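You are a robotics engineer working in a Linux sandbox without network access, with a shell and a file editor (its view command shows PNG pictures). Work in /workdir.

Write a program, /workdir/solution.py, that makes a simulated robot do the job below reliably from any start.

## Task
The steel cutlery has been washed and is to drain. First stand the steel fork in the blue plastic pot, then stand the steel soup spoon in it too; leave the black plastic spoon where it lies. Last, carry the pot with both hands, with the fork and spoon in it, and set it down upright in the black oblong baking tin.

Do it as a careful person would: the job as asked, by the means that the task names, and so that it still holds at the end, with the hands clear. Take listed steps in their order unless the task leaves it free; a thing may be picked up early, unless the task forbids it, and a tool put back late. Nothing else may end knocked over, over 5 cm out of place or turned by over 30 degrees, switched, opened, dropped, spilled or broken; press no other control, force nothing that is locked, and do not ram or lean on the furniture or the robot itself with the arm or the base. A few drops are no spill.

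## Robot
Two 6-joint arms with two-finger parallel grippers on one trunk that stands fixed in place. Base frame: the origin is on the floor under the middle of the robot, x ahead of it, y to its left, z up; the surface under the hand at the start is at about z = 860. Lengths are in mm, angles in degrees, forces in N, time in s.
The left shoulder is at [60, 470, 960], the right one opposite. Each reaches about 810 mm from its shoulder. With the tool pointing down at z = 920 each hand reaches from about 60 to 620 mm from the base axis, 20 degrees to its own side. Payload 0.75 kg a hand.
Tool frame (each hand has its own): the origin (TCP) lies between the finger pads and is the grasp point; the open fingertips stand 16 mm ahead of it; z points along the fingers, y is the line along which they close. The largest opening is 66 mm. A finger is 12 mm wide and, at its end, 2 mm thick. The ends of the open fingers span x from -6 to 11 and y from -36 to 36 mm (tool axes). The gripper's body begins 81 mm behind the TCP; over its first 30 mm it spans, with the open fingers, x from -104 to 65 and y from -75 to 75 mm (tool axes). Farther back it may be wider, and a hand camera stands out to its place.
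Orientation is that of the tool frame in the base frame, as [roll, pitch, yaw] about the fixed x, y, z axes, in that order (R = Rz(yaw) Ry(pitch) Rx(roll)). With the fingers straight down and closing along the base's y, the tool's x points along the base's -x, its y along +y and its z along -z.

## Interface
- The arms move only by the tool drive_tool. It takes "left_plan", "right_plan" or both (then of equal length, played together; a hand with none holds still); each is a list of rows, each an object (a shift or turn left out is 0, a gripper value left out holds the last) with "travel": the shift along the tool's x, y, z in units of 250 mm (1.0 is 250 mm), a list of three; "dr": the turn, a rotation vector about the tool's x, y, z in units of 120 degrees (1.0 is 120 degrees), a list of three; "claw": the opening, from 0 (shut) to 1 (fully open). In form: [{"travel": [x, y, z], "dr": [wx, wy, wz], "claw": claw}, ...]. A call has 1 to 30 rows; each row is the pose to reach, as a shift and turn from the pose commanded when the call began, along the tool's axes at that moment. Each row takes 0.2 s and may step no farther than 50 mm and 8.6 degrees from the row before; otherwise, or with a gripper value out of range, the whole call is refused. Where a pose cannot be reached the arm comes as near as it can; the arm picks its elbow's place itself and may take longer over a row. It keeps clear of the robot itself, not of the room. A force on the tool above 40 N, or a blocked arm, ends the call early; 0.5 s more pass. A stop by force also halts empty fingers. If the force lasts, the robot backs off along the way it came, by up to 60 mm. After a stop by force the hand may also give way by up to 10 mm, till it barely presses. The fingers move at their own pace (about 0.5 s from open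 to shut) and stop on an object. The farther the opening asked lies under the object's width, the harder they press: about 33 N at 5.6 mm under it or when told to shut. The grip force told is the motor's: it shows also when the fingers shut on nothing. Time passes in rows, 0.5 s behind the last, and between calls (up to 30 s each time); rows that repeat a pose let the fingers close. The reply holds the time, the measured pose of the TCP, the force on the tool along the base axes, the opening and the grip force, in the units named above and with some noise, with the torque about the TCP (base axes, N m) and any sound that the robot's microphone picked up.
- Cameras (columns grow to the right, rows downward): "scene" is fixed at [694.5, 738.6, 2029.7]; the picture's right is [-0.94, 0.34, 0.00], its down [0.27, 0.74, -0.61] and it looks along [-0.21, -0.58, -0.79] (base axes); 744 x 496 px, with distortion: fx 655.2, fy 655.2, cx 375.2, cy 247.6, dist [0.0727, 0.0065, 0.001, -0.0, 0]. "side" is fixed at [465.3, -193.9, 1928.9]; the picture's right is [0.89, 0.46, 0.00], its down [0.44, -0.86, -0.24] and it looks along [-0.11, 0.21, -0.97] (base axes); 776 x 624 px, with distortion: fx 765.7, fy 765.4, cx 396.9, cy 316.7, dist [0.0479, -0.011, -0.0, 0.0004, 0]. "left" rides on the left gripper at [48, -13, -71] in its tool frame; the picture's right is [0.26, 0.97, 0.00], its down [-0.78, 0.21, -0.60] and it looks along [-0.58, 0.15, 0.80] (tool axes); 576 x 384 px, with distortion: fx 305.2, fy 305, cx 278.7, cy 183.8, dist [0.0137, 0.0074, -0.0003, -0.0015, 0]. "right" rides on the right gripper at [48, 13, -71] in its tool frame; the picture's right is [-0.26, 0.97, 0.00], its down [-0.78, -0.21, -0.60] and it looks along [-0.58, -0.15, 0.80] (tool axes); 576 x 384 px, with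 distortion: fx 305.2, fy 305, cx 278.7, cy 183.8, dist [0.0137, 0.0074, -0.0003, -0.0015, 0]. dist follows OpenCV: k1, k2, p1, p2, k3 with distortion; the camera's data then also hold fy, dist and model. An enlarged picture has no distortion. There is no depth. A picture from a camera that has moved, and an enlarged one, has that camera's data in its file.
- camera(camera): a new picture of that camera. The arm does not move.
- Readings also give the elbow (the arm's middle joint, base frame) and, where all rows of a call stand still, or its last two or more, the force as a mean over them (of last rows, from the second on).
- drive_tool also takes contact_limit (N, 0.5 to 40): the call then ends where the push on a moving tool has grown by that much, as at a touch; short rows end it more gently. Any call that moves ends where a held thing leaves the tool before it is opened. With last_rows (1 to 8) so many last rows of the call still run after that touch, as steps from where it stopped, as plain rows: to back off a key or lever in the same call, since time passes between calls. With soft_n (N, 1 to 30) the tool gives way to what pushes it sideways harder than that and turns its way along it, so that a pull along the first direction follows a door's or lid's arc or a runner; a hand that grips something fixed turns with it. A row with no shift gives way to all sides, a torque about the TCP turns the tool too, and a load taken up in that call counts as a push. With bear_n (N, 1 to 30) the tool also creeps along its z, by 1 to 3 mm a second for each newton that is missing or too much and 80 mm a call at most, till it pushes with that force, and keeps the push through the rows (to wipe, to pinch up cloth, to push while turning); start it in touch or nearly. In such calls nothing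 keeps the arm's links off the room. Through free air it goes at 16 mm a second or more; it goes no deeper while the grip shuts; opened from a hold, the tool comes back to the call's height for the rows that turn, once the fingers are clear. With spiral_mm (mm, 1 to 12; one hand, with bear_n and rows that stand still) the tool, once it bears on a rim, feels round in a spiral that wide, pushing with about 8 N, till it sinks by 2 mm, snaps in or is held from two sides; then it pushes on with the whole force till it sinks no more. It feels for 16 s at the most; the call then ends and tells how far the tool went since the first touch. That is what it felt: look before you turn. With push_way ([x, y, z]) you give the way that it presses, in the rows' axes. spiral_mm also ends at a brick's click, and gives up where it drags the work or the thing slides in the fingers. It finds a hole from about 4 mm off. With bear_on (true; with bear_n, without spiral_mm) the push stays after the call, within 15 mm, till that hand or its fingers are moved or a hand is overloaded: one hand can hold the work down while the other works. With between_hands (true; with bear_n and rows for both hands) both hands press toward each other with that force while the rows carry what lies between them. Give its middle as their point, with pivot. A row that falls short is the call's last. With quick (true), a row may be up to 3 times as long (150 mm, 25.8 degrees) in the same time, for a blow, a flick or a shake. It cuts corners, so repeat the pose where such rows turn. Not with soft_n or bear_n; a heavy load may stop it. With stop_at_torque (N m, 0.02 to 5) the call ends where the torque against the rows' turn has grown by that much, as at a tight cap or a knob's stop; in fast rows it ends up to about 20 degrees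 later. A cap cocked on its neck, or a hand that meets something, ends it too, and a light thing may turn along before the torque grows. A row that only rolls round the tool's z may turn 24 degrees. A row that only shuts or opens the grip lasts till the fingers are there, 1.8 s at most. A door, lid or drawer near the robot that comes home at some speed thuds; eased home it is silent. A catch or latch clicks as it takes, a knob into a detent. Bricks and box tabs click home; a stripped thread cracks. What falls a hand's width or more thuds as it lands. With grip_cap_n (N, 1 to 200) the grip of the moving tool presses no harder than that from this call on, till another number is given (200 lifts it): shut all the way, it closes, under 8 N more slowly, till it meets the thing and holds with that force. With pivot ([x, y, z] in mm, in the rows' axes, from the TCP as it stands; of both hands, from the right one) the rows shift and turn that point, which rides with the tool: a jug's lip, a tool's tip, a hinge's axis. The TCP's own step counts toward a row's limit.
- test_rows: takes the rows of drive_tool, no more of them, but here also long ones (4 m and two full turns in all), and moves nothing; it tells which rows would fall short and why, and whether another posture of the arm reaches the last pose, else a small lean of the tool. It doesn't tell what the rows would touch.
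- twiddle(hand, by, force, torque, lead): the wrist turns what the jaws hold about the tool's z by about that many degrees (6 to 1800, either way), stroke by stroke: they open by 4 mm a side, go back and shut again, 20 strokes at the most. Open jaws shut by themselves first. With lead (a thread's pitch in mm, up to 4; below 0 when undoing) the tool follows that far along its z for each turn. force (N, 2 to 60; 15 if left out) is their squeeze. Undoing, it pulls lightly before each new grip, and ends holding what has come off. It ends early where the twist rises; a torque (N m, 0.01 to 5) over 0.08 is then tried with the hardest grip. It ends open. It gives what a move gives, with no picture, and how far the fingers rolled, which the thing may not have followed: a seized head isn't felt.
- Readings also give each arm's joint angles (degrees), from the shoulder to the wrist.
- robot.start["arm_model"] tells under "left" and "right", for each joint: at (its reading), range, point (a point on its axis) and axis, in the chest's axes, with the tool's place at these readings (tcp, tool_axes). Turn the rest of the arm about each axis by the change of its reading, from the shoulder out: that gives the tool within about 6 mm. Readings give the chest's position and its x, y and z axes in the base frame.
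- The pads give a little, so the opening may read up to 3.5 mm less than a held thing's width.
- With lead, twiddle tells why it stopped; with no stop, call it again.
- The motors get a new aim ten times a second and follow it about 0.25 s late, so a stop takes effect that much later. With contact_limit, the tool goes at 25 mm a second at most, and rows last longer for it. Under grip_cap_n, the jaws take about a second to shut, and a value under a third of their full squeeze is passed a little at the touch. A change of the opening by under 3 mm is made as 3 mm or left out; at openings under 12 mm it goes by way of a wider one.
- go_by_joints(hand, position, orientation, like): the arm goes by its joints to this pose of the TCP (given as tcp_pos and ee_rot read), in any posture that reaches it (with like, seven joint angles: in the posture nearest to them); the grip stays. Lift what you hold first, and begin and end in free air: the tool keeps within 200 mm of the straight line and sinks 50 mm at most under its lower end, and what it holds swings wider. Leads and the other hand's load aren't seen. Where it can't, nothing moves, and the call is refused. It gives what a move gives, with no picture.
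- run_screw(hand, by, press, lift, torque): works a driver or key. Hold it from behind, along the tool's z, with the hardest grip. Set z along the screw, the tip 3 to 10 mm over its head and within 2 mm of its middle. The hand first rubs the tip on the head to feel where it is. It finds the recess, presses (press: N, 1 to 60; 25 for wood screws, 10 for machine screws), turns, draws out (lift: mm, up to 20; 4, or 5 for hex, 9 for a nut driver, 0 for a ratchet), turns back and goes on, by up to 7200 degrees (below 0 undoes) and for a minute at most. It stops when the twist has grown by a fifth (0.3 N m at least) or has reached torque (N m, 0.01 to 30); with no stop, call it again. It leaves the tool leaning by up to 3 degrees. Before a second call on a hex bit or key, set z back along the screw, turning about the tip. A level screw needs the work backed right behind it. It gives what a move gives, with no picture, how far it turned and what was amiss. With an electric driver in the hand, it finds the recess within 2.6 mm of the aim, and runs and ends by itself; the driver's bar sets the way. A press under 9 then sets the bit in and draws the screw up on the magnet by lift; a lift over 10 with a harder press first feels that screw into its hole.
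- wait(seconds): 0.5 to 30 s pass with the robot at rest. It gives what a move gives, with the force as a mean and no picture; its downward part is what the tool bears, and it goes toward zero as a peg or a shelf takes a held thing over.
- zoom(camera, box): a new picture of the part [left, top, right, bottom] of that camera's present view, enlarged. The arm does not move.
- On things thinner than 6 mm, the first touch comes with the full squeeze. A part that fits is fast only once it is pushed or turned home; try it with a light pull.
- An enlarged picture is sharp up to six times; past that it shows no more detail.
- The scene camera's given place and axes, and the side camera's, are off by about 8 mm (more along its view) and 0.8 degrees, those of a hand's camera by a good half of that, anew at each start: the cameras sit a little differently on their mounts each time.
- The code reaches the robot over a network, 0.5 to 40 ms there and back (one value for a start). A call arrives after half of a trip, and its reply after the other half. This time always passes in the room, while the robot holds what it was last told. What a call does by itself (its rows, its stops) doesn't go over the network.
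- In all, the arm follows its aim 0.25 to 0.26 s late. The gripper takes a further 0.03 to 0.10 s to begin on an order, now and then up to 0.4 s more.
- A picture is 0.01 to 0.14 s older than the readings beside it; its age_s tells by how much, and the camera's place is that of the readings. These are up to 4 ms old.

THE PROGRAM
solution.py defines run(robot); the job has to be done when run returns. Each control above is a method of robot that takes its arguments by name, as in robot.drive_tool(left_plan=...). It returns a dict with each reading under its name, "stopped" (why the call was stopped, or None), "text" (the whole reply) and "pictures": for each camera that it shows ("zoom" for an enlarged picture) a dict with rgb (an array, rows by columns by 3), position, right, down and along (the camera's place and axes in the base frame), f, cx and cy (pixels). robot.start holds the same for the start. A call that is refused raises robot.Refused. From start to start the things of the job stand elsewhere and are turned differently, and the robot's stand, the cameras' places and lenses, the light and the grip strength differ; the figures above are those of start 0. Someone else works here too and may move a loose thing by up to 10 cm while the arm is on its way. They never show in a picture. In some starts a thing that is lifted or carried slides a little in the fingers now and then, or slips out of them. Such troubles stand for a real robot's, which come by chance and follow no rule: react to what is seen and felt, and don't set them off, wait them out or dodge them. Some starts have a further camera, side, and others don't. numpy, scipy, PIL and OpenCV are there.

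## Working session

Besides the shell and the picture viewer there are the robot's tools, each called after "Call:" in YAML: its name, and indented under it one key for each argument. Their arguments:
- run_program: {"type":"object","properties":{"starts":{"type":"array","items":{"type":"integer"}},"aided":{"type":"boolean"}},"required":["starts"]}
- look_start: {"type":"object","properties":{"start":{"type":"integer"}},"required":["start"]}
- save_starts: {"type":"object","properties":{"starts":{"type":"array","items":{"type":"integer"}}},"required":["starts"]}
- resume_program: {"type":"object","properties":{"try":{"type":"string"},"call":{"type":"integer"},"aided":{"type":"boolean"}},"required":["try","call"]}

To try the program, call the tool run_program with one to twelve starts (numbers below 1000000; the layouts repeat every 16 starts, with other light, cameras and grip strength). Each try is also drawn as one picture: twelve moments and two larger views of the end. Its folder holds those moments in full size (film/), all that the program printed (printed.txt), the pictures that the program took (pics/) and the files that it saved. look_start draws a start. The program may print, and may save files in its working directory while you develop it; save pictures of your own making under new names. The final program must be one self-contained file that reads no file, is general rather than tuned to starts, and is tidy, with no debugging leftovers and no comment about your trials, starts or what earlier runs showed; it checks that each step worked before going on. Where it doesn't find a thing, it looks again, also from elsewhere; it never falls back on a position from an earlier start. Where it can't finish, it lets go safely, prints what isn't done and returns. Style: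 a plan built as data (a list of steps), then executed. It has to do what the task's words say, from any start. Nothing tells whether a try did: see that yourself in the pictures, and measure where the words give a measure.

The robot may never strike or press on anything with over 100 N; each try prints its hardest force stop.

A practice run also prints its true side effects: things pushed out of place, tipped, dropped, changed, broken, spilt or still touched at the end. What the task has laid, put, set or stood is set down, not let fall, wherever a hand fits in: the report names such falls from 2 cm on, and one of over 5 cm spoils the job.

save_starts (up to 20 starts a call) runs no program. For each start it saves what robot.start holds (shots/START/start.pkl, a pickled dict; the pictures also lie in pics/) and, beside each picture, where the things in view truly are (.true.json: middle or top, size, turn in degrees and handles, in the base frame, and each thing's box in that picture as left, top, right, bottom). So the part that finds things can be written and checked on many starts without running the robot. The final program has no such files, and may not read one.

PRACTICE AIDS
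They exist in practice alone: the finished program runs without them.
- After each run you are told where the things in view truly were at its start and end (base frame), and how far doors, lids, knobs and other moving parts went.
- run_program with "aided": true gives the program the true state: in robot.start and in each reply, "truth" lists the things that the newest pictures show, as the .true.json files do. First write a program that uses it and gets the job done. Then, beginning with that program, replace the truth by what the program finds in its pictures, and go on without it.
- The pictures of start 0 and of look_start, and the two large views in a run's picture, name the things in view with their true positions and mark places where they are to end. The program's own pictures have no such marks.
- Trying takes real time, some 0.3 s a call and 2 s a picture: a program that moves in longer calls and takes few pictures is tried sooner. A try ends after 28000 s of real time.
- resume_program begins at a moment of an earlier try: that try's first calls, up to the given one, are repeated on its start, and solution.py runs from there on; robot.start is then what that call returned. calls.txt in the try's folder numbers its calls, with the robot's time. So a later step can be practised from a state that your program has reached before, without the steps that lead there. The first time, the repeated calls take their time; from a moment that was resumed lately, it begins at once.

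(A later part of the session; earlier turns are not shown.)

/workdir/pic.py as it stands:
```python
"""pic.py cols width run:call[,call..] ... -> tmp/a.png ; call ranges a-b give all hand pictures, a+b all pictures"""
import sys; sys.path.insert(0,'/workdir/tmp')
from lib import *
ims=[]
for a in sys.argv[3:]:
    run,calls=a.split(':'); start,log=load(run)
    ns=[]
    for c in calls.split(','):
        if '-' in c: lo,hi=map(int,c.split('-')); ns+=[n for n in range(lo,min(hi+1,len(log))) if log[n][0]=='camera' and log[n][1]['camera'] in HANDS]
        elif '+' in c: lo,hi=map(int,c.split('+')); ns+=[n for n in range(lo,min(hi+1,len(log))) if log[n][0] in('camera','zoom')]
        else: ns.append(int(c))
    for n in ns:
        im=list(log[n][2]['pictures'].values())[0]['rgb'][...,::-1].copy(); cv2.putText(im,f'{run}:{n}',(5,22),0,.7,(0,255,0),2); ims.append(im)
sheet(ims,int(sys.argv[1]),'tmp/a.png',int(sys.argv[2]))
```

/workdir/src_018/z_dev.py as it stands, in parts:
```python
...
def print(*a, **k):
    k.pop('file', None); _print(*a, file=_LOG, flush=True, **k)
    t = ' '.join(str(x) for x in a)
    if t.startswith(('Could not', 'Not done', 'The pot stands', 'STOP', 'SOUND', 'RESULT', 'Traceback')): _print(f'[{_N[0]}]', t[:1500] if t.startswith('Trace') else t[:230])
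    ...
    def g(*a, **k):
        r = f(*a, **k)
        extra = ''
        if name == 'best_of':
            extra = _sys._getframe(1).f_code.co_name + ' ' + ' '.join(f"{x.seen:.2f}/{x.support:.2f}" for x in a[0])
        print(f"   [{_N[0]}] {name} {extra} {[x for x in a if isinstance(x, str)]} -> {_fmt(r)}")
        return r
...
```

```bash
cd /workdir && cat tmp/cs.py; python3 tmp/cs.py 018_start3 018_start4 018_start7 018_start14 018_start15
```

```text
"""carry summary"""
import re,sys,numpy as np
for run in sys.argv[1:]:
    print('#',run); o=''; on=False
    for l in open(f'/workdir/runs/{run}/trace.txt'):
        m=re.match(r'\[(\d+)\] t=\S+ (\S+) ([lr]) n=\d+ p=\[(.*?)\] d=\[(.*?)\] dR.* F=\[(.*?)\] gap=(\S+) g=(\S+)',l)
        if m and re.search('^move<take_pot|shift_pot|set_pot_down|grip<back',m[2]):
            on=True; F=np.array(m[6].split(','),float); d=np.array(m[5].split(),float)
            if m[3]=='l':
                if o: print(o)
                o=f"{m[1]} {m[2].split('<')[1][:9]}"
            o+=f" | {m[3]} z{float(m[4].split()[2]):.0f} d{np.round(d).astype(int)} F{np.linalg.norm(F):.0f} g{m[8]}"
        elif m: on=False
        t=re.search(r'TRUTH \[\d+\] cutlery pot \(\[(.*?)\], \S+ (\d+)\) \[(\d+)',l)
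        if t and on: o=re.sub(r' POT.*','',o)+f" POT {t[1].replace('.0','')} t{t[2]} foot{t[3]}"
        s=re.search(r'steady meant=\[(.*?)\] (h\S+ force \S+ slid \S+)',l)
        if s: o+=f" meant z{float(s[1].split()[2]):.0f} {s[2]}"
        if l.startswith(('Could','STOP')): print(o); o=''; print(l[:150].rstrip())
    print(o)
# 018_start3
158 take_pot | l z958 d[ 2  2 -1] F18 g1.4 | r z947 d[ 2 -4 -3] F19 g2.8
159 take_pot | l z958 d[ 2  0 -1] F16 g3.3 | r z948 d[ 2 -1 -2] F18 g3.3
160 take_pot | l z958 d[ 2  0 -1] F17 g3.2 | r z948 d[ 2  0 -2] F18 g3.6
161 take_pot | l z958 d[ 2  0 -1] F16 g2.7 | r z948 d[ 2  0 -2] F18 g4.0
162 shift_pot | l z963 d[ 1  1 -3] F16 g2.8 | r z954 d[ 0  0 -3] F16 g3.4 POT 304, -33, 922 t2 foot862 meant z868 h0 force 12.0 slid 2.4
165 shift_pot | l z972 d[ 1  0 -3] F12 g3.6 | r z965 d[ 1  0 -2] F13 g3.5 POT 304, -33, 926 t3 foot865 meant z875 h0 force 12.0 slid 7.8
STOP time: 232.9 | left_tcp_pos: [265.7, -5.6, 980.0] | left_ee_rot: [-178.5, 64.6, 112.1] | left_contact_force: [1.6, -1.6, 3.4] | left_wrist_torque:
168 shift_pot | l z980 d[0 0 0] F4 g1.2 | r z974 d[ 0 -1  0] F3 g1.1
Could not set the pot down in the tin: stopped in row 4 (left hand): the held thing left the tool; the commanded pose is now the measured one.
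169 shift_pot | l z1004 d[-8 -8 13] F10 g0.0 | r z994 d[-7  7 10] F10 g0.1 POT 281, -37, 918 t0 foot860
172 back_away | l z1005 d[-4 -5 14] F13 g0.0 | r z995 d[-1  4 10] F11 g0.1
Could not set the pot down in the tin: the pot is no longer between the hands.

Could not see the pot stand in the tin: it stands elsewhere.
205 take_pot | l z952 d[ 5  3 -2] F16 g2.0 | r z949 d[ 1 -2 -1] F17 g9.8
STOP time: 304.8 | left_tcp_pos: [249.6, -4.4, 952.2] | left_ee_rot: [-179.1, 64.3, 101.4] | left_contact_force: [-1.4, 3.3, -1.0] | left_wrist_torque
206 take_pot | l z952 d[0 0 1] F4 g1.2 | r z949 d[0 0 0] F3 g1.4
Could not take the pot in both hands: stopped in row 2 (right hand): the held thing left the tool; the commanded pose is now the measured one.
207 shift_pot | l z971 d[ 1 -2  9] F14 g2.9 | r z957 d[ 0  0 -1] F17 g3.4 POT 280, -35, 930 t7 foot865 meant z868 h0 force 12.0 slid 1.0
210 shift_pot | l z976 d[ 2 -2 11] F15 g3.5 | r z965 d[ 2 -1 -1] F22 g3.6 POT 280, -37, 937 t5 foot874 meant z875 h0 force 12.0 slid -0.8
213 shift_pot | l z982 d[2 0 5] F18 g4.1 | r z981 d[3 0 3] F20 g4.0 POT 280, -40, 947 t3 foot887 meant z888 h0 force 12.0 slid 0.6
216 shift_pot | l z998 d[2 0 8] F17 g3.6 | r z992 d[ 2 -1  2] F17 g3.4 POT 278, -38, 961 t2 foot902 meant z902 h0 force 12.0 slid 0.4
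219 shift_pot | l z1010 d[1 0 8] F15 g3.8 | r z1006 d[ 1 -1  3] F18 g3.0 POT 276, -38, 973 t2 foot914 meant z915 h0 force 12.0 slid 0.8
222 shift_pot | l z1011 d[-1  0 10] F24 g3.3 | r z1008 d[ 1 -1  4] F22 g3.4 POT 303, -40, 975 t1 foot916 meant z915 h1 force 12.0 slid 1.1
225 shift_pot | l z1009 d[-1 -1  9] F24 g3.4 | r z1008 d[ 1 -1  6] F21 g3.4 POT 330, -43, 975 t2 foot915 meant z915 h3 force 12.0 slid 0.9
228 shift_pot | l z1010 d[-1 -1 11] F24 g3.4 | r z1006 d[0 0 5] F22 g3.0 POT 358, -43, 975 t2 foot915 meant z915 h4 force 12.0 slid 1.6
231 shift_pot | l z1009 d[ 0 -1 10] F23 g2.8 | r z1008 d[0 0 6] F22 g3.5 POT 386, -46, 975 t1 foot916 meant z915 h5 force 12.0 slid 1.0
234 shift_pot | l z1010 d[-1 -1 12] F21 g3.0 | r z1006 d[0 0 5] F21 g2.6 POT 413, -47, 975 t3 foot915 meant z915 h7 force 12.0 slid 0.8
237 shift_pot | l z1009 d[ 0 -1 12] F27 g3.4 | r z1007 d[0 0 5] F22 g3.8 POT 440, -50, 976 t1 foot917 meant z915 h8 force 12.0 slid 1.0
240 shift_pot | l z1010 d[-1 -1 13] F26 g3.8 | r z1008 d[ 0 -1  6] F22 g3.2 POT 467, -52, 976 t2 foot917 meant z915 h10 force 12.0 slid 1.1
243 shift_pot | l z1007 d[-1 -1 11] F27 g3.5 | r z1008 d[ 0 -1  7] F22 g2.9 POT 494, -55, 976 t2 foot916 meant z915 h11 force 12.0 slid 1.2
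246 shift_pot | l z1008 d[ 0  0 12] F27 g3.4 | r z1008 d[0 0 6] F23 g3.1 POT 522, -56, 975 t1 foot917 meant z915 h12 force 12.0 slid 1.5
249 shift_pot | l z1010 d[-1 -1 14] F29 g3.7 | r z1008 d[0 0 5] F25 g3.4 POT 548, -57, 977 t2 foot917 meant z915 h14 force 12.0 slid 1.3
252 shift_pot | l z1007 d[ 0  0 12] F30 g4.2 | r z1010 d[0 0 7] F28 g2.9 POT 576, -61, 976 t3 foot916 meant z915 h15 force 12.0 slid 1.5
256 shift_pot | l z1002 d[ 1  0 15] F11 g4.2 | r z1002 d[2 0 6] F13 g3.1 POT 577, -60, 970 t1 foot911 meant z908 h15 force 12.0 slid 1.0
259 shift_pot | l z993 d[ 1 -1 15] F11 g3.7 | r z996 d[2 0 8] F13 g4.1 POT 577, -62, 962 t3 foot902 meant z900 h15 force 12.0 slid 1.7
263 shift_pot | l z982 d[ 0 -1 15] F11 g4.4 | r z986 d[2 0 8] F14 g4.3 POT 577, -62, 952 t3 foot890 meant z890 h15 force 12.0 slid 1.5
266 shift_pot | l z972 d[ 1 -1 14] F11 g4.2 | r z976 d[2 0 8] F15 g4.7 POT 577, -61, 941 t4 foot880 meant z880 h15 force 12.0 slid 0.3
270 shift_pot | l z966 d[ 1 -2 12] F10 g5.2 | r z974 d[ 2 -1  9] F16 g5.5 POT 578, -62, 937 t7 foot872 meant z876 h15 force 12.0 slid 1.7
273 shift_pot | l z963 d[ 2 -1 12] F10 g5.2 | r z968 d[ 1 -1  8] F14 g5.0 POT 577, -60, 934 t5 foot871 meant z872 h15 force 12.0 slid 0.5
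276 shift_pot | l z961 d[ 2 -1 14] F10 g4.6 | r z964 d[ 2 -1  8] F15 g4.8 POT 577, -59, 931 t4 foot869 meant z868 h15 force 12.0 slid -0.2
279 shift_pot | l z956 d[ 2 -1 14] F10 g5.4 | r z960 d[ 2 -1  8] F15 g5.2 POT 577, -59, 926 t4 foot864 meant z864 h15 force 12.0 slid 1.1
282 shift_pot | l z954 d[ 2  0 16] F25 g5.4 | r z956 d[2 0 8] F15 g4.8 POT 577, -58, 923 t3 foot864 meant z860 h15 force 12.0 slid 0.1
285 shift_pot | l z949 d[ 3 -1 17] F10 g4.0 | r z954 d[ 3 -1 10] F14 g3.6 POT 577, -58, 922 t1 foot864 meant z856 h15 force 12.0 slid -2.2
288 shift_pot | l z942 d[ 3 -1 17] F11 g3.2 | r z951 d[ 3  0 13] F14 g4.1 POT 577, -57, 922 t1 foot864 meant z852 h15 force 12.0 slid -8.0
291 back_away | l z938 d[ 2 -2 13] F5 g0.1 | r z946 d[2 0 8] F5 g0.1
# 018_start4
158 take_pot | l z955 d[ 0  1 -1] F14 g0.4 | r z952 d[ 2 -2  0] F16 g0.5
159 take_pot | l z955 d[ 1 -1 -1] F20 g3.0 | r z952 d[1 0 0] F17 g3.1
160 take_pot | l z955 d[ 1  0 -1] F19 g3.1 | r z952 d[ 1  0 -1] F17 g3.2
161 take_pot | l z955 d[ 1  0 -1] F18 g3.5 | r z952 d[ 2  0 -1] F18 g2.9
162 shift_pot | l z959 d[-1  0 -5] F15 g2.9 | r z956 d[-1  0 -4] F17 g4.3 POT 356, 1, 922 t0 foot864 meant z868 h0 force 12.0 slid -0.0
165 shift_pot | l z969 d[-1  0 -4] F18 g3.0 | r z965 d[ 0  0 -4] F16 g4.5 POT 356, 0, 931 t0 foot873 meant z875 h0 force 12.0 slid 0.1
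168 shift_pot | l z984 d[-1 -1 -3] F15 g2.8 | r z980 d[-1  0 -3] F14 g4.7 POT 355, 0, 945 t0 foot887 meant z888 h0 force 12.0 slid 0.1
171 shift_pot | l z996 d[-2  0 -4] F14 g2.7 | r z992 d[-1  0 -3] F15 g4.2 POT 355, 0, 957 t1 foot898 meant z902 h0 force 12.0 slid 0.2
174 shift_pot | l z1011 d[-1 -1 -4] F13 g4.0 | r z1007 d[-1  1 -2] F12 g8.7 POT 355, -1, 971 t3 foot911 meant z915 h0 force 12.0 slid -0.3
177 shift_pot | l z1012 d[-1  0 -4] F24 g4.3 | r z1004 d[-2  1 -3] F23 g8.6 POT 381, -8, 970 t0 foot912 meant z915 h0 force 12.0 slid -0.2
180 shift_pot | l z1012 d[-2  0 -3] F24 g4.3 | r z1004 d[-1  0 -2] F23 g9.0 POT 407, -18, 970 t0 foot912 meant z915 h0 force 12.0 slid -0.3
183 shift_pot | l z1013 d[-2  0 -2] F25 g4.5 | r z1003 d[-2  0 -2] F22 g8.8 POT 431, -27, 969 t1 foot911 meant z915 h0 force 12.0 slid -0.1
186 shift_pot | l z1012 d[-2  0 -3] F26 g4.7 | r z1001 d[-2  1 -4] F24 g8.9 POT 458, -36, 967 t0 foot909 meant z915 h0 force 12.0 slid -0.2
189 shift_pot | l z1013 d[-2  0 -3] F27 g5.3 | r z1001 d[-2  0 -4] F25 g8.9 POT 483, -46, 967 t0 foot909 meant z915 h0 force 12.0 slid -0.3
192 shift_pot | l z1013 d[-2 -1 -3] F29 g4.0 | r z1001 d[-1  0 -4] F26 g8.8 POT 510, -55, 966 t0 foot908 meant z915 h0 force 12.0 slid -0.3
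195 shift_pot | l z1013 d[-4 -1 -4] F29 g4.7 | r z1001 d[-2  0 -3] F25 g8.8 POT 535, -64, 966 t1 foot907 meant z915 h0 force 12.0 slid -0.4
199 shift_pot | l z1007 d[-1  0 -3] F11 g4.5 | r z994 d[ 0  0 -2] F12 g9.1 POT 536, -63, 959 t0 foot901 meant z908 h0 force 12.0 slid -0.2
202 shift_pot | l z1003 d[-1  0  0] F11 g4.2 | r z984 d[-1  0 -3] F13 g8.5 POT 535, -61, 952 t5 foot890 meant z900 h0 force 12.0 slid 0.1
206 shift_pot | l z992 d[0 0 0] F11 g4.5 | r z975 d[-1 -1 -3] F13 g8.7 POT 535, -61, 942 t4 foot881 meant z890 h0 force 12.0 slid 0.1
209 shift_pot | l z982 d[0 0 1] F11 g4.2 | r z965 d[-1 -1 -4] F14 g8.0 POT 535, -61, 932 t4 foot872 meant z880 h0 force 12.0 slid 0.2
213 shift_pot | l z977 d[0 0 1] F12 g4.1 | r z960 d[-1 -1 -4] F13 g8.7 POT 535, -61, 928 t3 foot867 meant z876 h0 force 12.0 slid 0.1
216 shift_pot | l z972 d[0 0 0] F13 g4.8 | r z957 d[ 0 -1 -4] F13 g9.0 POT 535, -62, 924 t2 foot864 meant z872 h0 force 12.0 slid 0.2
219 shift_pot | l z968 d[0 0 0] F13 g4.5 | r z956 d[ 0  0 -2] F13 g9.0 POT 535, -63, 922 t0 foot864 meant z868 h0 force 12.0 slid -0.4
222 shift_pot | l z967 d[1 0 3] F12 g4.1 | r z956 d[1 0 4] F14 g8.4 meant z864 h0 force 12.0 slid -0.7
225 shift_pot | l z963 d[2 1 5] F14 g4.6 | r z955 d[ 1  1 10] F17 g8.6 meant z860 h0 force 12.0 slid -2.6
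228 shift_pot | l z954 d[2 1 4] F11 g3.2 | r z946 d[ 2  1 10] F14 g4.6 POT 535, -63, 922 t0 foot864 meant z856 h0 force 12.0 slid -11.0
231 back_away | l z950 d[0 0 0] F3 g0.0 | r z936 d[0 0 0] F4 g0.1
# 018_start7
167 take_pot | l z957 d[ 1  3 -2] F17 g2.0 | r z938 d[ 3 -3 -2] F18 g1.9
168 take_pot | l z957 d[ 2  0 -2] F19 g3.4 | r z938 d[ 2  0 -1] F19 g3.3
169 take_pot | l z957 d[ 2  0 -2] F19 g4.1 | r z938 d[ 2  0 -2] F18 g3.7
170 take_pot | l z957 d[ 2  0 -2] F17 g3.8 | r z938 d[ 2  0 -2] F17 g3.2
171 shift_pot | l z971 d[-1 -1  4] F15 g2.4 | r z938 d[-1  1 -9] F16 g2.6 POT 352, 55, 925 t13 foot858 meant z868 h0 force 12.0 slid -0.9
174 shift_pot | l z975 d[-2 -2  5] F16 g4.0 | r z945 d[ -2   0 -14] F19 g4.0 POT 351, 56, 934 t17 foot865 meant z875 h0 force 12.0 slid -4.4
177 shift_pot | l z978 d[0 0 0] F17 g2.9 | r z970 d[ 2 -2 -7] F18 g3.1 POT 356, 49, 947 t1 foot888 meant z888 h0 force 12.0 slid -4.3
180 shift_pot | l z987 d[ 0  0 -4] F17 g3.3 | r z986 d[ 2 -1 -4] F16 g3.2 POT 354, 49, 957 t2 foot897 meant z902 h0 force 12.0 slid -2.2
183 shift_pot | l z1003 d[-2  0 -2] F15 g3.8 | r z997 d[ 0 -1 -6] F14 g3.8 POT 351, 52, 971 t4 foot909 meant z915 h0 force 12.0 slid -2.2
186 shift_pot | l z1001 d[-3  1 -2] F22 g2.8 | r z1007 d[-2  1  2] F24 g3.6 POT 376, 53, 973 t5 foot910 meant z915 h-2 force 12.0 slid -0.2
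189 shift_pot | l z1000 d[-3  1 -4] F23 g3.5 | r z1004 d[-1  0  0] F23 g4.1 POT 401, 59, 971 t2 foot911 meant z915 h-3 force 12.0 slid -0.5
192 shift_pot | l z1001 d[-1  1 -4] F23 g3.8 | r z1004 d[0 1 0] F25 g4.0 POT 426, 64, 971 t2 foot912 meant z915 h-5 force 12.0 slid -0.8
195 shift_pot | l z1002 d[-1  1 -2] F20 g2.9 | r z1004 d[-1  0 -2] F25 g4.0 POT 450, 69, 972 t4 foot910 meant z915 h-7 force 12.0 slid -0.1
198 shift_pot | l z1000 d[-2 -1 -3] F22 g2.5 | r z1006 d[-2  0 -1] F26 g3.0 POT 474, 72, 972 t1 foot913 meant z915 h-8 force 12.0 slid -0.7
201 shift_pot | l z999 d[-2 -1 -3] F23 g3.0 | r z1006 d[-2  0 -1] F27 g2.6 POT 499, 77, 971 t2 foot911 meant z915 h-10 force 12.0 slid -0.6
204 shift_pot | l z997 d[-1 -1 -4] F24 g3.2 | r z1007 d[-1  0 -1] F29 g3.1 POT 524, 81, 970 t1 foot911 meant z915 h-12 force 12.0 slid -1.1
207 shift_pot | l z996 d[-1  0 -4] F24 g2.5 | r z1008 d[-1  0 -2] F30 g3.3 POT 547, 86, 970 t1 foot911 meant z915 h-13 force 12.0 slid -1.3
210 shift_pot | l z995 d[-1 -1 -4] F25 g3.1 | r z1009 d[-2  0 -1] F33 g3.0 POT 571, 89, 969 t2 foot910 meant z915 h-15 force 12.0 slid -0.8
214 shift_pot | l z989 d[-1 -1 -2] F10 g2.8 | r z1006 d[-1  0  2] F10 g4.2 POT 571, 89, 964 t1 foot905 meant z908 h-15 force 10.3 slid -0.8
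217 shift_pot | l z977 d[ 0 -1 -5] F12 g3.7 | r z1000 d[-1  0  5] F11 g3.1 POT 571, 86, 955 t8 foot890 meant z900 h-15 force 12.0 slid 0.1
221 shift_pot | l z968 d[ 0  0 -6] F13 g4.5 | r z987 d[0 0 4] F12 g3.6 POT 572, 88, 945 t6 foot881 meant z890 h-15 force 12.0 slid -0.8
224 shift_pot | l z959 d[ 1  1 -6] F14 g4.0 | r z975 d[1 0 3] F11 g3.7 POT 572, 89, 934 t4 foot873
228 shift_pot | l z956 d[ 0  1 -6] F14 g4.3 | r z970 d[1 0 3] F12 g4.3 POT 572, 90, 931 t3 foot870 meant z876 h-15 force 12.0 slid -1.2
231 shift_pot | l z954 d[ 0  1 -5] F15 g4.3 | r z963 d[0 1 1] F11 g4.6 POT 571, 91, 927 t0 foot869 meant z872 h-15 force 12.0 slid -1.7
234 shift_pot | l z951 d[ 0  1 -3] F14 g4.1 | r z959 d[0 0 0] F9 g4.4 POT 571, 92, 924 t2 foot864 meant z868 h-15 force 12.0 slid -1.9
237 shift_pot | l z948 d[ 0  0 -1] F14 g4.1 | r z958 d[0 0 1] F10 g3.9 POT 571, 91, 922 t0 foot864 meant z864 h-15 force 12.0 slid -2.4
240 shift_pot | l z946 d[0 0 2] F13 g3.4 | r z953 d[0 0 1] F17 g3.4 POT 572, 90, 922 t0 foot864 meant z860 h-15 force 12.0 slid -5.9
243 back_away | l z942 d[ 0  0 -1] F8 g0.1 | r z950 d[ 0 -1 -2] F3 g0.0
# 018_start14
170 take_pot | l z966 d[1 1 0] F16 g1.5 | r z940 d[ 3 -3 -1] F15 g0.7
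171 take_pot | l z966 d[ 1 -1  0] F15 g3.6 | r z940 d[ 2  0 -1] F16 g3.6
172 take_pot | l z966 d[ 2 -1  0] F15 g4.0 | r z940 d[ 2 -1 -1] F20 g3.4
173 take_pot | l z966 d[ 2 -1  0] F13 g4.0 | r z940 d[ 2 -1 -1] F17 g4.3
174 shift_pot | l z974 d[-2 -2  0] F12 g3.3 | r z942 d[ 0 -1 -7] F16 g5.3 POT 390, 52, 924 t9 foot859 meant z868 h0 force 12.0 slid -1.7
177 shift_pot | l z980 d[-3 -2  1] F11 g4.1 | r z948 d[ -1  -2 -11] F18 g5.3 POT 389, 52, 929 t9 foot864 meant z875 h0 force 12.0 slid -2.0
180 shift_pot | l z990 d[-3 -2 -1] F13 g4.3 | r z967 d[  0  -2 -10] F16 g5.8 POT 387, 50, 943 t1 foot884 meant z888 h0 force 12.0 slid -3.0
183 shift_pot | l z998 d[-2 -1 -6] F15 g2.6 | r z987 d[ 1 -1 -4] F14 g6.0 POT 386, 47, 957 t7 foot893 meant z902 h0 force 12.0 slid -3.1
186 shift_pot | l z1015 d[-2 -1 -4] F14 g3.3 | r z996 d[ 0 -1 -5] F13 g5.9 POT 386, 51, 969 t2 foot909 meant z915 h0 force 12.0 slid -3.3
189 shift_pot | l z1017 d[-3 -1 -1] F21 g3.4 | r z998 d[-1  0 -4] F25 g5.8 POT 410, 52, 970 t3 foot909 meant z915 h0 force 12.0 slid -2.8
192 shift_pot | l z1013 d[-3 -1 -2] F20 g4.6 | r z997 d[ 0  0 -5] F27 g5.5 POT 435, 51, 967 t1 foot908 meant z915 h0 force 12.0 slid -3.4
195 shift_pot | l z1013 d[-3 -1 -2] F22 g4.6 | r z998 d[-1 -1 -4] F26 g6.0 POT 458, 49, 967 t1 foot908 meant z915 h0 force 12.0 slid -3.5
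198 shift_pot | l z1011 d[-3 -2 -2] F22 g4.4 | r z999 d[-1 -1 -3] F27 g6.2 POT 483, 49, 966 t2 foot906 meant z915 h0 force 12.0 slid -3.3
201 shift_pot | l z1010 d[-3 -2 -3] F24 g3.8 | r z999 d[-1 -1 -3] F27 g5.7 POT 507, 50, 964 t2 foot904 meant z915 h0 force 12.0 slid -3.4
204 shift_pot | l z1010 d[-3 -1 -3] F26 g4.4 | r z998 d[-1  0 -3] F29 g6.1 POT 532, 51, 963 t1 foot905 meant z915 h0 force 12.0 slid -3.5
208 shift_pot | l z1004 d[-1  0 -1] F13 g4.6 | r z990 d[ 0  0 -4] F11 g6.1 POT 534, 52, 957 t2 foot897 meant z908 h0 force 12.0 slid -3.9
211 shift_pot | l z994 d[ 0  0 -2] F13 g4.6 | r z986 d[ 0  1 -1] F12 g6.5 POT 533, 49, 950 t4 foot889
215 shift_pot | l z982 d[ 0  1 -4] F13 g3.9 | r z977 d[0 1 2] F12 g6.1 POT 532, 48, 941 t7 foot877 meant z890 h0 force 12.0 slid -4.0
218 shift_pot | l z972 d[ 0  2 -5] F14 g3.8 | r z964 d[-1  1  1] F11 g6.2 POT 532, 49, 930 t5 foot868 meant z880 h0 force 12.0 slid -4.1
222 shift_pot | l z972 d[ 0  2 -3] F14 g4.1 | r z956 d[-1  2 -2] F10 g6.7 POT 532, 52, 926 t2 foot867 meant z876 h0 force 12.0 slid -4.2
225 shift_pot | l z968 d[ 0  2 -2] F20 g4.7 | r z953 d[-1  1 -2] F13 g6.7 POT 532, 51, 922 t1 foot864 meant z872 h0 force 12.0 slid -4.0
228 shift_pot | l z967 d[0 1 1] F15 g4.4 | r z952 d[-1  1  1] F11 g6.5 POT 532, 50, 922 t1 foot864 meant z868 h0 force 12.0 slid -4.4
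231 shift_pot | l z960 d[0 1 0] F13 g3.7 | r z951 d[0 1 5] F12 g6.9 POT 533, 50, 922 t0 foot864 meant z864 h0 force 12.0 slid -7.5
234 shift_pot | l z954 d[0 0 2] F13 g3.4 | r z947 d[0 2 8] F22 g8.0 POT 533, 51, 922 t0 foot864 meant z860 h0 force 12.0 slid -12.1
237 back_away | l z949 d[-1  1 -4] F4 g0.0 | r z939 d[0 1 0] F5 g0.1
# 018_start15

Could not pick up the fork: the fork is no longer under the hand.

STOP time: 71.5 | left_tcp_pos: [401.8, 206.7, 946.6] | left_ee_rot: [-179.7, -0.2, 6.1] | left_contact_force: [-4.5, 3.2, -3.1] | left_wrist_torque:

Could not pick up the fork: stopped in row 8 (left hand): the held thing left the tool; the commanded pose is now the measured one.

Could not stand the fork in the pot: the fork is not in the hand.
193 take_pot | l z958 d[ 2  2 -3] F18 g1.1 | r z962 d[ 4 -4  0] F15 g1.8
194 take_pot | l z957 d[ 2  0 -4] F19 g3.3 | r z962 d[2 1 0] F18 g3.4
195 take_pot | l z957 d[ 2  0 -4] F17 g4.0 | r z962 d[2 0 1] F17 g3.7
196 take_pot | l z958 d[ 2  0 -3] F18 g2.9 | r z963 d[2 0 1] F16 g4.3
197 shift_pot | l z960 d[ 0  1 -8] F14 g2.8 | r z972 d[0 2 3] F11 g3.2 POT 385, -54, 929 t12 foot860 meant z868 h0 force 12.0 slid -2.9
200 shift_pot | l z969 d[ 0  0 -9] F15 g4.1 | r z977 d[0 0 3] F12 g3.3 POT 384, -52, 935 t9 foot869 meant z875 h0 force 12.0 slid -4.8
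203 shift_pot | l z984 d[-2  0 -8] F13 g2.8 | r z986 d[-2 -2  0] F15 g4.0 POT 384, -49, 948 t5 foot885 meant z888 h0 force 12.0 slid -1.5
206 shift_pot | l z1001 d[-1  1 -7] F14 g3.0 | r z997 d[-2  0 -1] F13 g3.5 POT 385, -47, 962 t1 foot903 meant z902 h0 force 12.0 slid -1.3
209 shift_pot | l z1020 d[-1  0 -3] F13 g2.6 | r z1009 d[-1 -1 -3] F12 g2.9 POT 386, -45, 977 t6 foot913 meant z915 h0 force 12.0 slid 0.4
212 shift_pot | l z1018 d[-2  0 -3] F24 g3.6 | r z1011 d[-2  0 -3] F20 g3.5 POT 410, -48, 977 t3 foot916 meant z915 h0 force 12.0 slid -0.0
215 shift_pot | l z1014 d[-1 -1 -5] F26 g2.8 | r z1013 d[-1 -1 -1] F19 g3.2 POT 435, -52, 977 t2 foot918 meant z915 h0 force 12.0 slid -0.8
218 shift_pot | l z1016 d[-3  0 -4] F27 g3.0 | r z1012 d[-3 -1 -2] F20 g3.2 POT 457, -51, 977 t1 foot918 meant z915 h0 force 12.0 slid -0.3
221 shift_pot | l z1017 d[-2  0 -3] F26 g3.5 | r z1012 d[-2  0 -2] F21 g3.6 POT 483, -50, 977 t2 foot917 meant z915 h0 force 12.0 slid -0.1
224 shift_pot | l z1012 d[-2  0 -6] F28 g3.3 | r z1015 d[-2  1  0] F22 g3.5 POT 506, -54, 978 t4 foot916 meant z915 h0 force 12.0 slid -1.2
227 shift_pot | l z1016 d[-1  0 -3] F31 g3.9 | r z1012 d[-2  0 -2] F22 g3.8 POT 532, -53, 978 t2 foot918 meant z915 h0 force 12.0 slid 0.1
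230 shift_pot | l z1016 d[-2 -1 -2] F32 g2.5 | r z1010 d[-2 -1 -5] F24 g3.9 POT 555, -54, 977 t3 foot915
234 shift_pot | l z1010 d[-1 -2 -1] F10 g2.7 | r z1005 d[-1 -2 -4] F12 g3.0 POT 556, -55, 971 t3 foot910 meant z908 h0 force 11.5 slid -0.1
237 shift_pot | l z1000 d[-1 -2 -2] F10 g3.2 | r z1002 d[-2 -1  0] F12 g3.5 POT 555, -56, 965 t2 foot905 meant z900 h0 force 12.0 slid -0.3
241 shift_pot | l z990 d[ 0 -1 -2] F9 g3.4 | r z987 d[ 0  0 -2] F11 g3.3 POT 557, -54, 952 t2 foot892 meant z890 h0 force 12.0 slid -0.4
244 shift_pot | l z981 d[ 0 -1 -1] F11 g3.6 | r z979 d[ 0  0 -1] F12 g3.3 POT 557, -54, 943 t1 foot884 meant z880 h0 force 12.0 slid -0.3
248 shift_pot | l z977 d[-1 -1 -1] F10 g2.3 | r z974 d[-1  0 -2] F12 g3.3 POT 555, -54, 939 t2 foot880 meant z876 h0 force 12.0 slid 0.1
251 shift_pot | l z971 d[-1  0 -2] F11 g3.4 | r z971 d[-1  0 -1] F12 g3.7 POT 555, -55, 935 t1 foot876 meant z872 h0 force 12.0 slid -1.0
254 shift_pot | l z968 d[-1 -1 -1] F10 g3.8 | r z966 d[ 0 -1 -2] F10 g3.7 POT 556, -54, 930 t1 foot871 meant z868 h0 force 12.0 slid -0.5
257 shift_pot | l z963 d[-1  0 -2] F10 g2.7 | r z963 d[-2  0 -1] F11 g3.5 POT 555, -55, 927 t2 foot868 meant z864 h0 force 12.0 slid -0.4
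260 shift_pot | l z959 d[-2  0 -4] F17 g3.1 | r z960 d[-2  0  0] F13 g4.3 POT 555, -55, 923 t2 foot863 meant z860 h0 force 12.0 slid -0.7
263 shift_pot | l z958 d[-2  1  0] F28 g3.6 | r z957 d[-2  1  2] F14 g3.9 POT 555, -54, 922 t0 foot864 meant z856 h0 force 12.0 slid -1.3
266 shift_pot | l z956 d[-1  0  3] F14 g3.9 | r z951 d[-1  1  1] F11 g3.5 POT 556, -55, 922 t0 foot864 meant z852 h0 force 12.0 slid -5.6
269 back_away | l z952 d[-2 -1 -2] F7 g0.1 | r z948 d[-1 -2 -2] F3 g0.1
```

```bash
cd /workdir && grep "left the tool" runs/*/printed.txt | grep "Could" | cut -c1-150; python3 pic.py 4 400 018_start3:156-172 && echo ok
```

```text
runs/011_start1/printed.txt:[120] Could not pick up the spoon: stopped in row 6 (right hand): the held thing left the tool; the commanded pose is now 
runs/011_start7/printed.txt:[192] Could not set the pot down in the tin: stopped in row 2 (right hand): the held thing left the tool; the commanded po
runs/011_start9/printed.txt:[48] Could not stand the fork in the pot: stopped in row 6 (left hand): the held thing left the tool; the commanded pose i
runs/011_start9/printed.txt:[106] Could not pick up the fork: stopped in row 6 (left hand): the held thing left the tool; the commanded pose is now th
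runs/012_start3/printed.txt:[108] Could not pick up the spoon: stopped in row 7 (right hand): the held thing left the tool; the commanded pose is now 
runs/012_start4/printed.txt:[179] Could not set the pot down in the tin: stopped in row 4 (right hand): the held thing left the tool; the commanded po
runs/012_start4/printed.txt:[289] Could not set the pot down in the tin: stopped in row 2 (right hand): the held thing left the tool; the commanded po
runs/012_start5/printed.txt:[166] Could not take the pot in both hands: stopped in row 7 (left hand): the held thing left the tool; the commanded pose
runs/015_start6/printed.txt:[40] Could not stand the fork in the pot: stopped in row 6 (left hand): the held thing left the tool; the commanded pose i
runs/016_start0/printed.txt:[42] Could not stand the fork in the pot: stopped in row 7 (left hand): the held thing left the tool; the commanded pose i
runs/016_start12/printed.txt:[35] Could not pick up the fork: stopped in row 7 (left hand): the held thing left the tool; the commanded pose is now th
runs/016_start12/printed.txt:[92] Could not stand the fork in the pot: stopped in row 4 (left hand): the held thing left the tool; the commanded pose 
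runs/016_start12/printed.txt:[124] Could not pick up the fork: stopped in row 5 (left hand): the held thing left the tool; the commanded pose is now t
runs/016_start12/printed.txt:[154] Could not pick up the fork: stopped in row 8 (left hand): the held thing left the tool; the commanded pose is now t
runs/018_start15/printed.txt:[46] Could not pick up the fork: stopped in row 8 (left hand): the held thing left the tool; the commanded pose is now th
runs/018_start3/printed.txt:[168] Could not set the pot down in the tin: stopped in row 4 (left hand): the held thing left the tool; the commanded pos
runs/018_start3/printed.txt:[206] Could not take the pot in both hands: stopped in row 2 (right hand): the held thing left the tool; the commanded pos
ok
```

View /workdir/tmp/a.png

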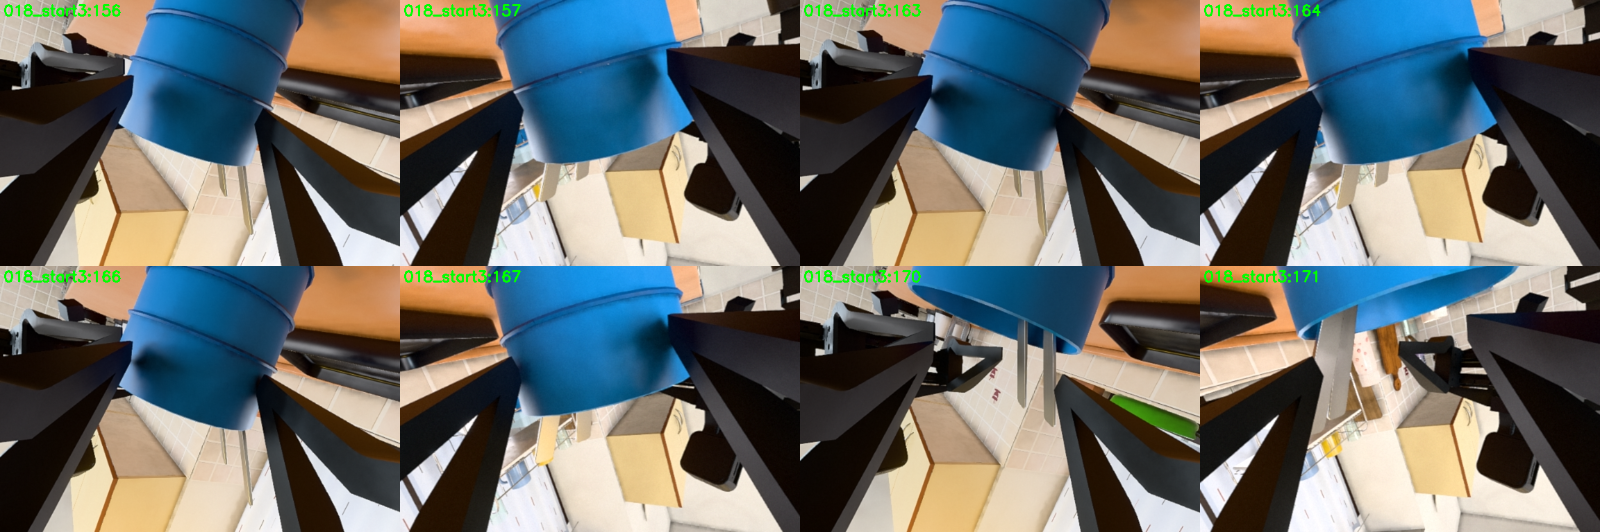

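```bash
cd /workdir && python3 tmp/cs.py 011_start7 012_start4 012_start5 | cut -c1-170 | grep -B4 -A4 STOP
```

```text
188 lower_to_ | l z970 d[-5 -6  1] F12 g4.8 | r z954 d[ 9 -8 -8] F8 g3.3
189 lower_to_ | l z969 d[-5 -6  2] F11 g4.6 | r z953 d[ 9 -8 -7] F9 g3.0
190 lower_to_ | l z968 d[-5 -6  2] F11 g5.3 | r z952 d[ 9 -8 -6] F9 g2.6
191 lower_to_ | l z968 d[-4 -6  4] F11 g4.2 | r z952 d[ 9 -8 -4] F9 g2.6
STOP time: 243.3 | left_tcp_pos: [569.3, 130.4, 967.9] | left_ee_rot: [-179.9, 65.1, 94.5] | left_contact_force: [-5.3, 8.1, 2.3] | left_wrist_torque:
192 lower_to_ | l z968 d[0 0 0] F10 g11.8 | r z951 d[-26 -22  78] F16 g3.4
Could not set the pot down in the tin: stopped in row 2 (right hand): the held thing left the tool; the commanded pose is now the measured one.

STOP time: 248.0 | left_tcp_pos: [561.8, 118.0, 994.1] | left_ee_rot: [175.3, 66.2, 88.4] | left_contact_force: [-0.2, 0.3, -0.3] | left_wrist_torque:
193 shift_pot | l z994 d[ 0 -1  0] F0 g0.2 | r z920 d[-18 -16  82] F6 g0.9
Could not set the pot down in the tin: stopped in row 21 (right hand): the force on the tool passed its limit at 40 N (the readings are from after the
194 shift_pot | l z997 d[-14 -23  11] F2 g0.1 | r z926 d[  6  25 -53] F30 g0.4
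195 shift_pot | l z998 d[ -9 -16  12] F2 g0.2 | r z997 d[-8  9 18] F25 g0.0
--
167 shift_pot | l z974 d[ 0  0 -4] F13 g1.7 | r z969 d[ 0 -1 -4] F12 g6.5 POT 356, -2, 934 t3 foot873
170 shift_pot | l z986 d[ 0  0 -4] F13 g2.3 | r z979 d[ 0 -1 -4] F12 g6.2 POT 355, -1, 944 t3 foot883
173 shift_pot | l z1001 d[-1  0 -2] F11 g1.8 | r z990 d[-1 -1 -4] F11 g6.2 POT 354, -1, 954 t3 foot893
176 shift_pot | l z1011 d[-1 -1 -3] F9 g2.4 | r z999 d[-1  0 -5] F12 g5.7 POT 355, 0, 964 t3 foot903
STOP time: 226.3 | left_tcp_pos: [351.1, 57.0, 1025.5] | left_ee_rot: [179.0, 64.8, 109.0] | left_contact_force: [0.2, -2.1, 0.7] | left_wrist_torque:
179 shift_pot | l z1026 d[0 0 1] F2 g0.1 | r z1008 d[0 0 0] F4 g0.1
Could not set the pot down in the tin: stopped in row 4 (right hand): the held thing left the tool; the commanded pose is now the measured one.
180 shift_pot | l z1031 d[-3 -2  5] F10 g0.1 | r z1023 d[-7  5 10] F13 g0.1 POT 357, -14, 918 t0 foot860
183 back_away | l z1034 d[-1 -1  8] F12 g0.1 | r z1024 d[-2  2 10] F7 g0.0
--
283 lower_to_ | l z966 d[ 1  1 -1] F10 g2.4 | r z957 d[0 1 7] F10 g5.1
284 lower_to_ | l z966 d[1 1 0] F10 g2.1 | r z956 d[0 1 8] F11 g4.4
285 lower_to_ | l z965 d[1 1 0] F8 g2.8 | r z954 d[0 1 7] F10 g5.3
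286 lower_to_ | l z962 d[ 1  1 -1] F9 g3.0 | r z950 d[0 2 6] F10 g3.9
STOP time: 333.5 | left_tcp_pos: [522.4, 12.6, 960.5] | left_ee_rot: [179.0, 64.5, 98.9] | left_contact_force: [-1.4, 2.1, -1.0] | left_wrist_torque:
287 lower_to_ | l z960 d[0 0 0] F3 g0.3 | r z944 d[0 0 0] F3 g0.0
288 back_away | l z962 d[0 0 2] F7 g0.2 | r z945 d[0 0 1] F9 g0.2
Could not set the pot down in the tin: stopped in row 2 (right hand): the held thing left the tool; the commanded pose is now the measured one.

--
162 take_pot | l z961 d[ 1  3 -1] F17 g0.2 | r z954 d[ 2 -3 -2] F25 g1.0
163 take_pot | l z961 d[2 1 0] F7 g1.0 | r z956 d[ 2 -1  0] F13 g1.5
164 take_pot | l z962 d[2 1 0] F11 g0.4 | r z956 d[2 0 0] F14 g1.1
165 take_pot | l z962 d[1 1 0] F10 g0.2 | r z956 d[1 0 0] F15 g0.9
STOP time: 209.6 | left_tcp_pos: [245.9, 169.8, 961.3] | left_ee_rot: [-179.2, 64.8, 110.9] | left_contact_force: [0.9, 0.3, -0.1] | left_mean force:

Could not take the pot in both hands: stopped in row 7 (left hand): the held thing left the tool; the commanded pose is now the measured one.
167 shift_pot | l z972 d[1 1 1] F11 g2.6 | r z972 d[ 1 -2  6] F14 g2.7 POT 268, 130, 930 t2 foot871
170 shift_pot | l z981 d[1 0 1] F14 g3.2 | r z981 d[ 1 -1  6] F15 g2.5 POT 267, 131, 939 t0 foot881
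```

```bash
cd /workdir && for r in runs/015_start* runs/018_start*; do echo $r; python3 tmp/cs.py ${r#runs/} | grep -E "shift_pot|take_pot" | python3 -c "
import sys,re
L=[re.findall(r' g([\d.]+)',l) for l in sys.stdin]
print(' L',' '.join(x[0] for x in L if len(x)>1)); print(' R',' '.join(x[1] for x in L if len(x)>1))"; done
```

```text
runs/015_start10
 L 0.6 6.4 7.2 7.2 3.3 3.4 3.8 3.1 3.4 4.7 4.6 5.4 4.2 4.9 4.5 3.6 4.2 4.7 4.5 4.2 4.3 4.2 3.9 4.6 3.7
 R 0.9 26.7 26.5 26.7 3.2 2.8 4.2 2.6 3.1 4.7 5.1 4.7 4.9 5.1 5.1 3.6 4.1 4.3 4.5 3.9 4.1 4.1 4.1 3.3 4.2
runs/015_start11
 L 0.8 3.1 3.3 3.3 3.1 3.4 2.8 3.2 3.1 3.8 4.2 3.4 3.8 3.6 3.2 3.6 3.4 3.4 2.8 3.3 3.5 3.6 3.8 3.5 4.0 4.2 4.3 3.7 4.3 3.5 4.1 3.8 3.7
 R 0.6 3.3 3.5 4.0 3.1 3.0 3.4 2.6 3.4 3.5 3.8 4.2 4.1 3.3 3.2 3.1 3.0 2.8 3.6 3.7 3.7 3.2 4.2 3.9 3.5 3.6 3.5 3.7 3.2 3.4 3.5 3.4 2.6
runs/015_start12
 L 1.4 2.9 3.1 3.1 2.5 1.7 3.3 4.6 6.8 6.8 7.5 6.7 7.4 8.5 7.9 7.6 8.3 7.9 7.5 7.8 7.6 7.5 8.1 8.3 7.9 7.8 7.7 9.0 8.9
 R 1.1 3.4 3.5 2.8 3.7 3.8 3.7 5.5 14.5 13.1 12.8 13.0 8.1 7.4 6.9 7.6 7.5 7.3 7.6 7.5 8.0 7.0 6.9 7.7 7.8 7.3 6.5 6.9 7.2
runs/015_start13
 L 0.7 3.0 3.7 3.9 3.7 3.5 3.9 2.9 3.0 2.6 3.9 3.5 3.9 4.0 3.0 4.4 4.4 3.3 4.1 2.7 3.3 7.0 4.6 3.9 3.8 4.4 4.3 4.1 4.1 3.5 4.2
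 R 1.7 3.1 3.2 3.4 3.8 3.9 4.1 4.2 4.7 4.3 7.0 7.3 6.9 6.9 6.7 6.7 6.8 7.1 7.1 4.3 4.9 6.3 7.3 7.4 7.2 7.2 7.1 7.7 7.3 7.3 7.1
runs/015_start3
 L 
 R 
runs/015_start6
 L 0.0 3.1 3.8 4.1 3.0 3.9 3.4 3.2 3.2 3.5 3.5 3.7 3.9 4.8 2.6 3.6 3.4 3.3 3.8 3.6 3.7 3.5 3.5 4.2 3.7 3.1
 R 0.1 2.6 3.2 3.5 3.0 4.3 3.4 3.2 4.1 2.9 3.4 3.4 4.0 2.9 3.8 3.5 3.5 3.0 3.3 3.5 3.3 4.0 3.7 3.2 3.8 3.8
runs/018_start14
 L 1.5 3.6 4.0 4.0 3.3 4.1 4.3 2.6 3.3 3.4 4.6 4.6 4.4 3.8 4.4 4.6 4.6 3.9 3.8 4.1 4.7 4.4 3.7 3.4
 R 0.7 3.6 3.4 4.3 5.3 5.3 5.8 6.0 5.9 5.8 5.5 6.0 6.2 5.7 6.1 6.1 6.5 6.1 6.2 6.7 6.7 6.5 6.9 8.0
runs/018_start15
 L 1.1 3.3 4.0 2.9 2.8 4.1 2.8 3.0 2.6 3.6 2.8 3.0 3.5 3.3 3.9 2.5 2.7 3.2 3.4 3.6 2.3 3.4 3.8 2.7 3.1 3.6 3.9
 R 1.8 3.4 3.7 4.3 3.2 3.3 4.0 3.5 2.9 3.5 3.2 3.2 3.6 3.5 3.8 3.9 3.0 3.5 3.3 3.3 3.3 3.7 3.7 3.5 4.3 3.9 3.5
runs/018_start3
 L 1.4 3.3 3.2 2.7 2.8 3.6 1.2 0.0 2.0 1.2 2.9 3.5 4.1 3.6 3.8 3.3 3.4 3.4 2.8 3.0 3.4 3.8 3.5 3.4 3.7 4.2 4.2 3.7 4.4 4.2 5.2 5.2 4.6 5.4 5.4 4.0 3.2
 R 2.8 3.3 3.6 4.0 3.4 3.5 1.1 0.1 9.8 1.4 3.4 3.6 4.0 3.4 3.0 3.4 3.4 3.0 3.5 2.6 3.8 3.2 2.9 3.1 3.4 2.9 3.1 4.1 4.3 4.7 5.5 5.0 4.8 5.2 4.8 3.6 4.1
runs/018_start4
 L 0.4 3.0 3.1 3.5 2.9 3.0 2.8 2.7 4.0 4.3 4.3 4.5 4.7 5.3 4.0 4.7 4.5 4.2 4.5 4.2 4.1 4.8 4.5 4.1 4.6 3.2
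 R 0.5 3.1 3.2 2.9 4.3 4.5 4.7 4.2 8.7 8.6 9.0 8.8 8.9 8.9 8.8 8.8 9.1 8.5 8.7 8.0 8.7 9.0 9.0 8.4 8.6 4.6
runs/018_start7
 L 2.0 3.4 4.1 3.8 2.4 4.0 2.9 3.3 3.8 2.8 3.5 3.8 2.9 2.5 3.0 3.2 2.5 3.1 2.8 3.7 4.5 4.0 4.3 4.3 4.1 4.1 3.4
 R 1.9 3.3 3.7 3.2 2.6 4.0 3.1 3.2 3.8 3.6 4.1 4.0 4.0 3.0 2.6 3.1 3.3 3.0 4.2 3.1 3.6 3.7 4.3 4.6 4.4 3.9 3.4
```

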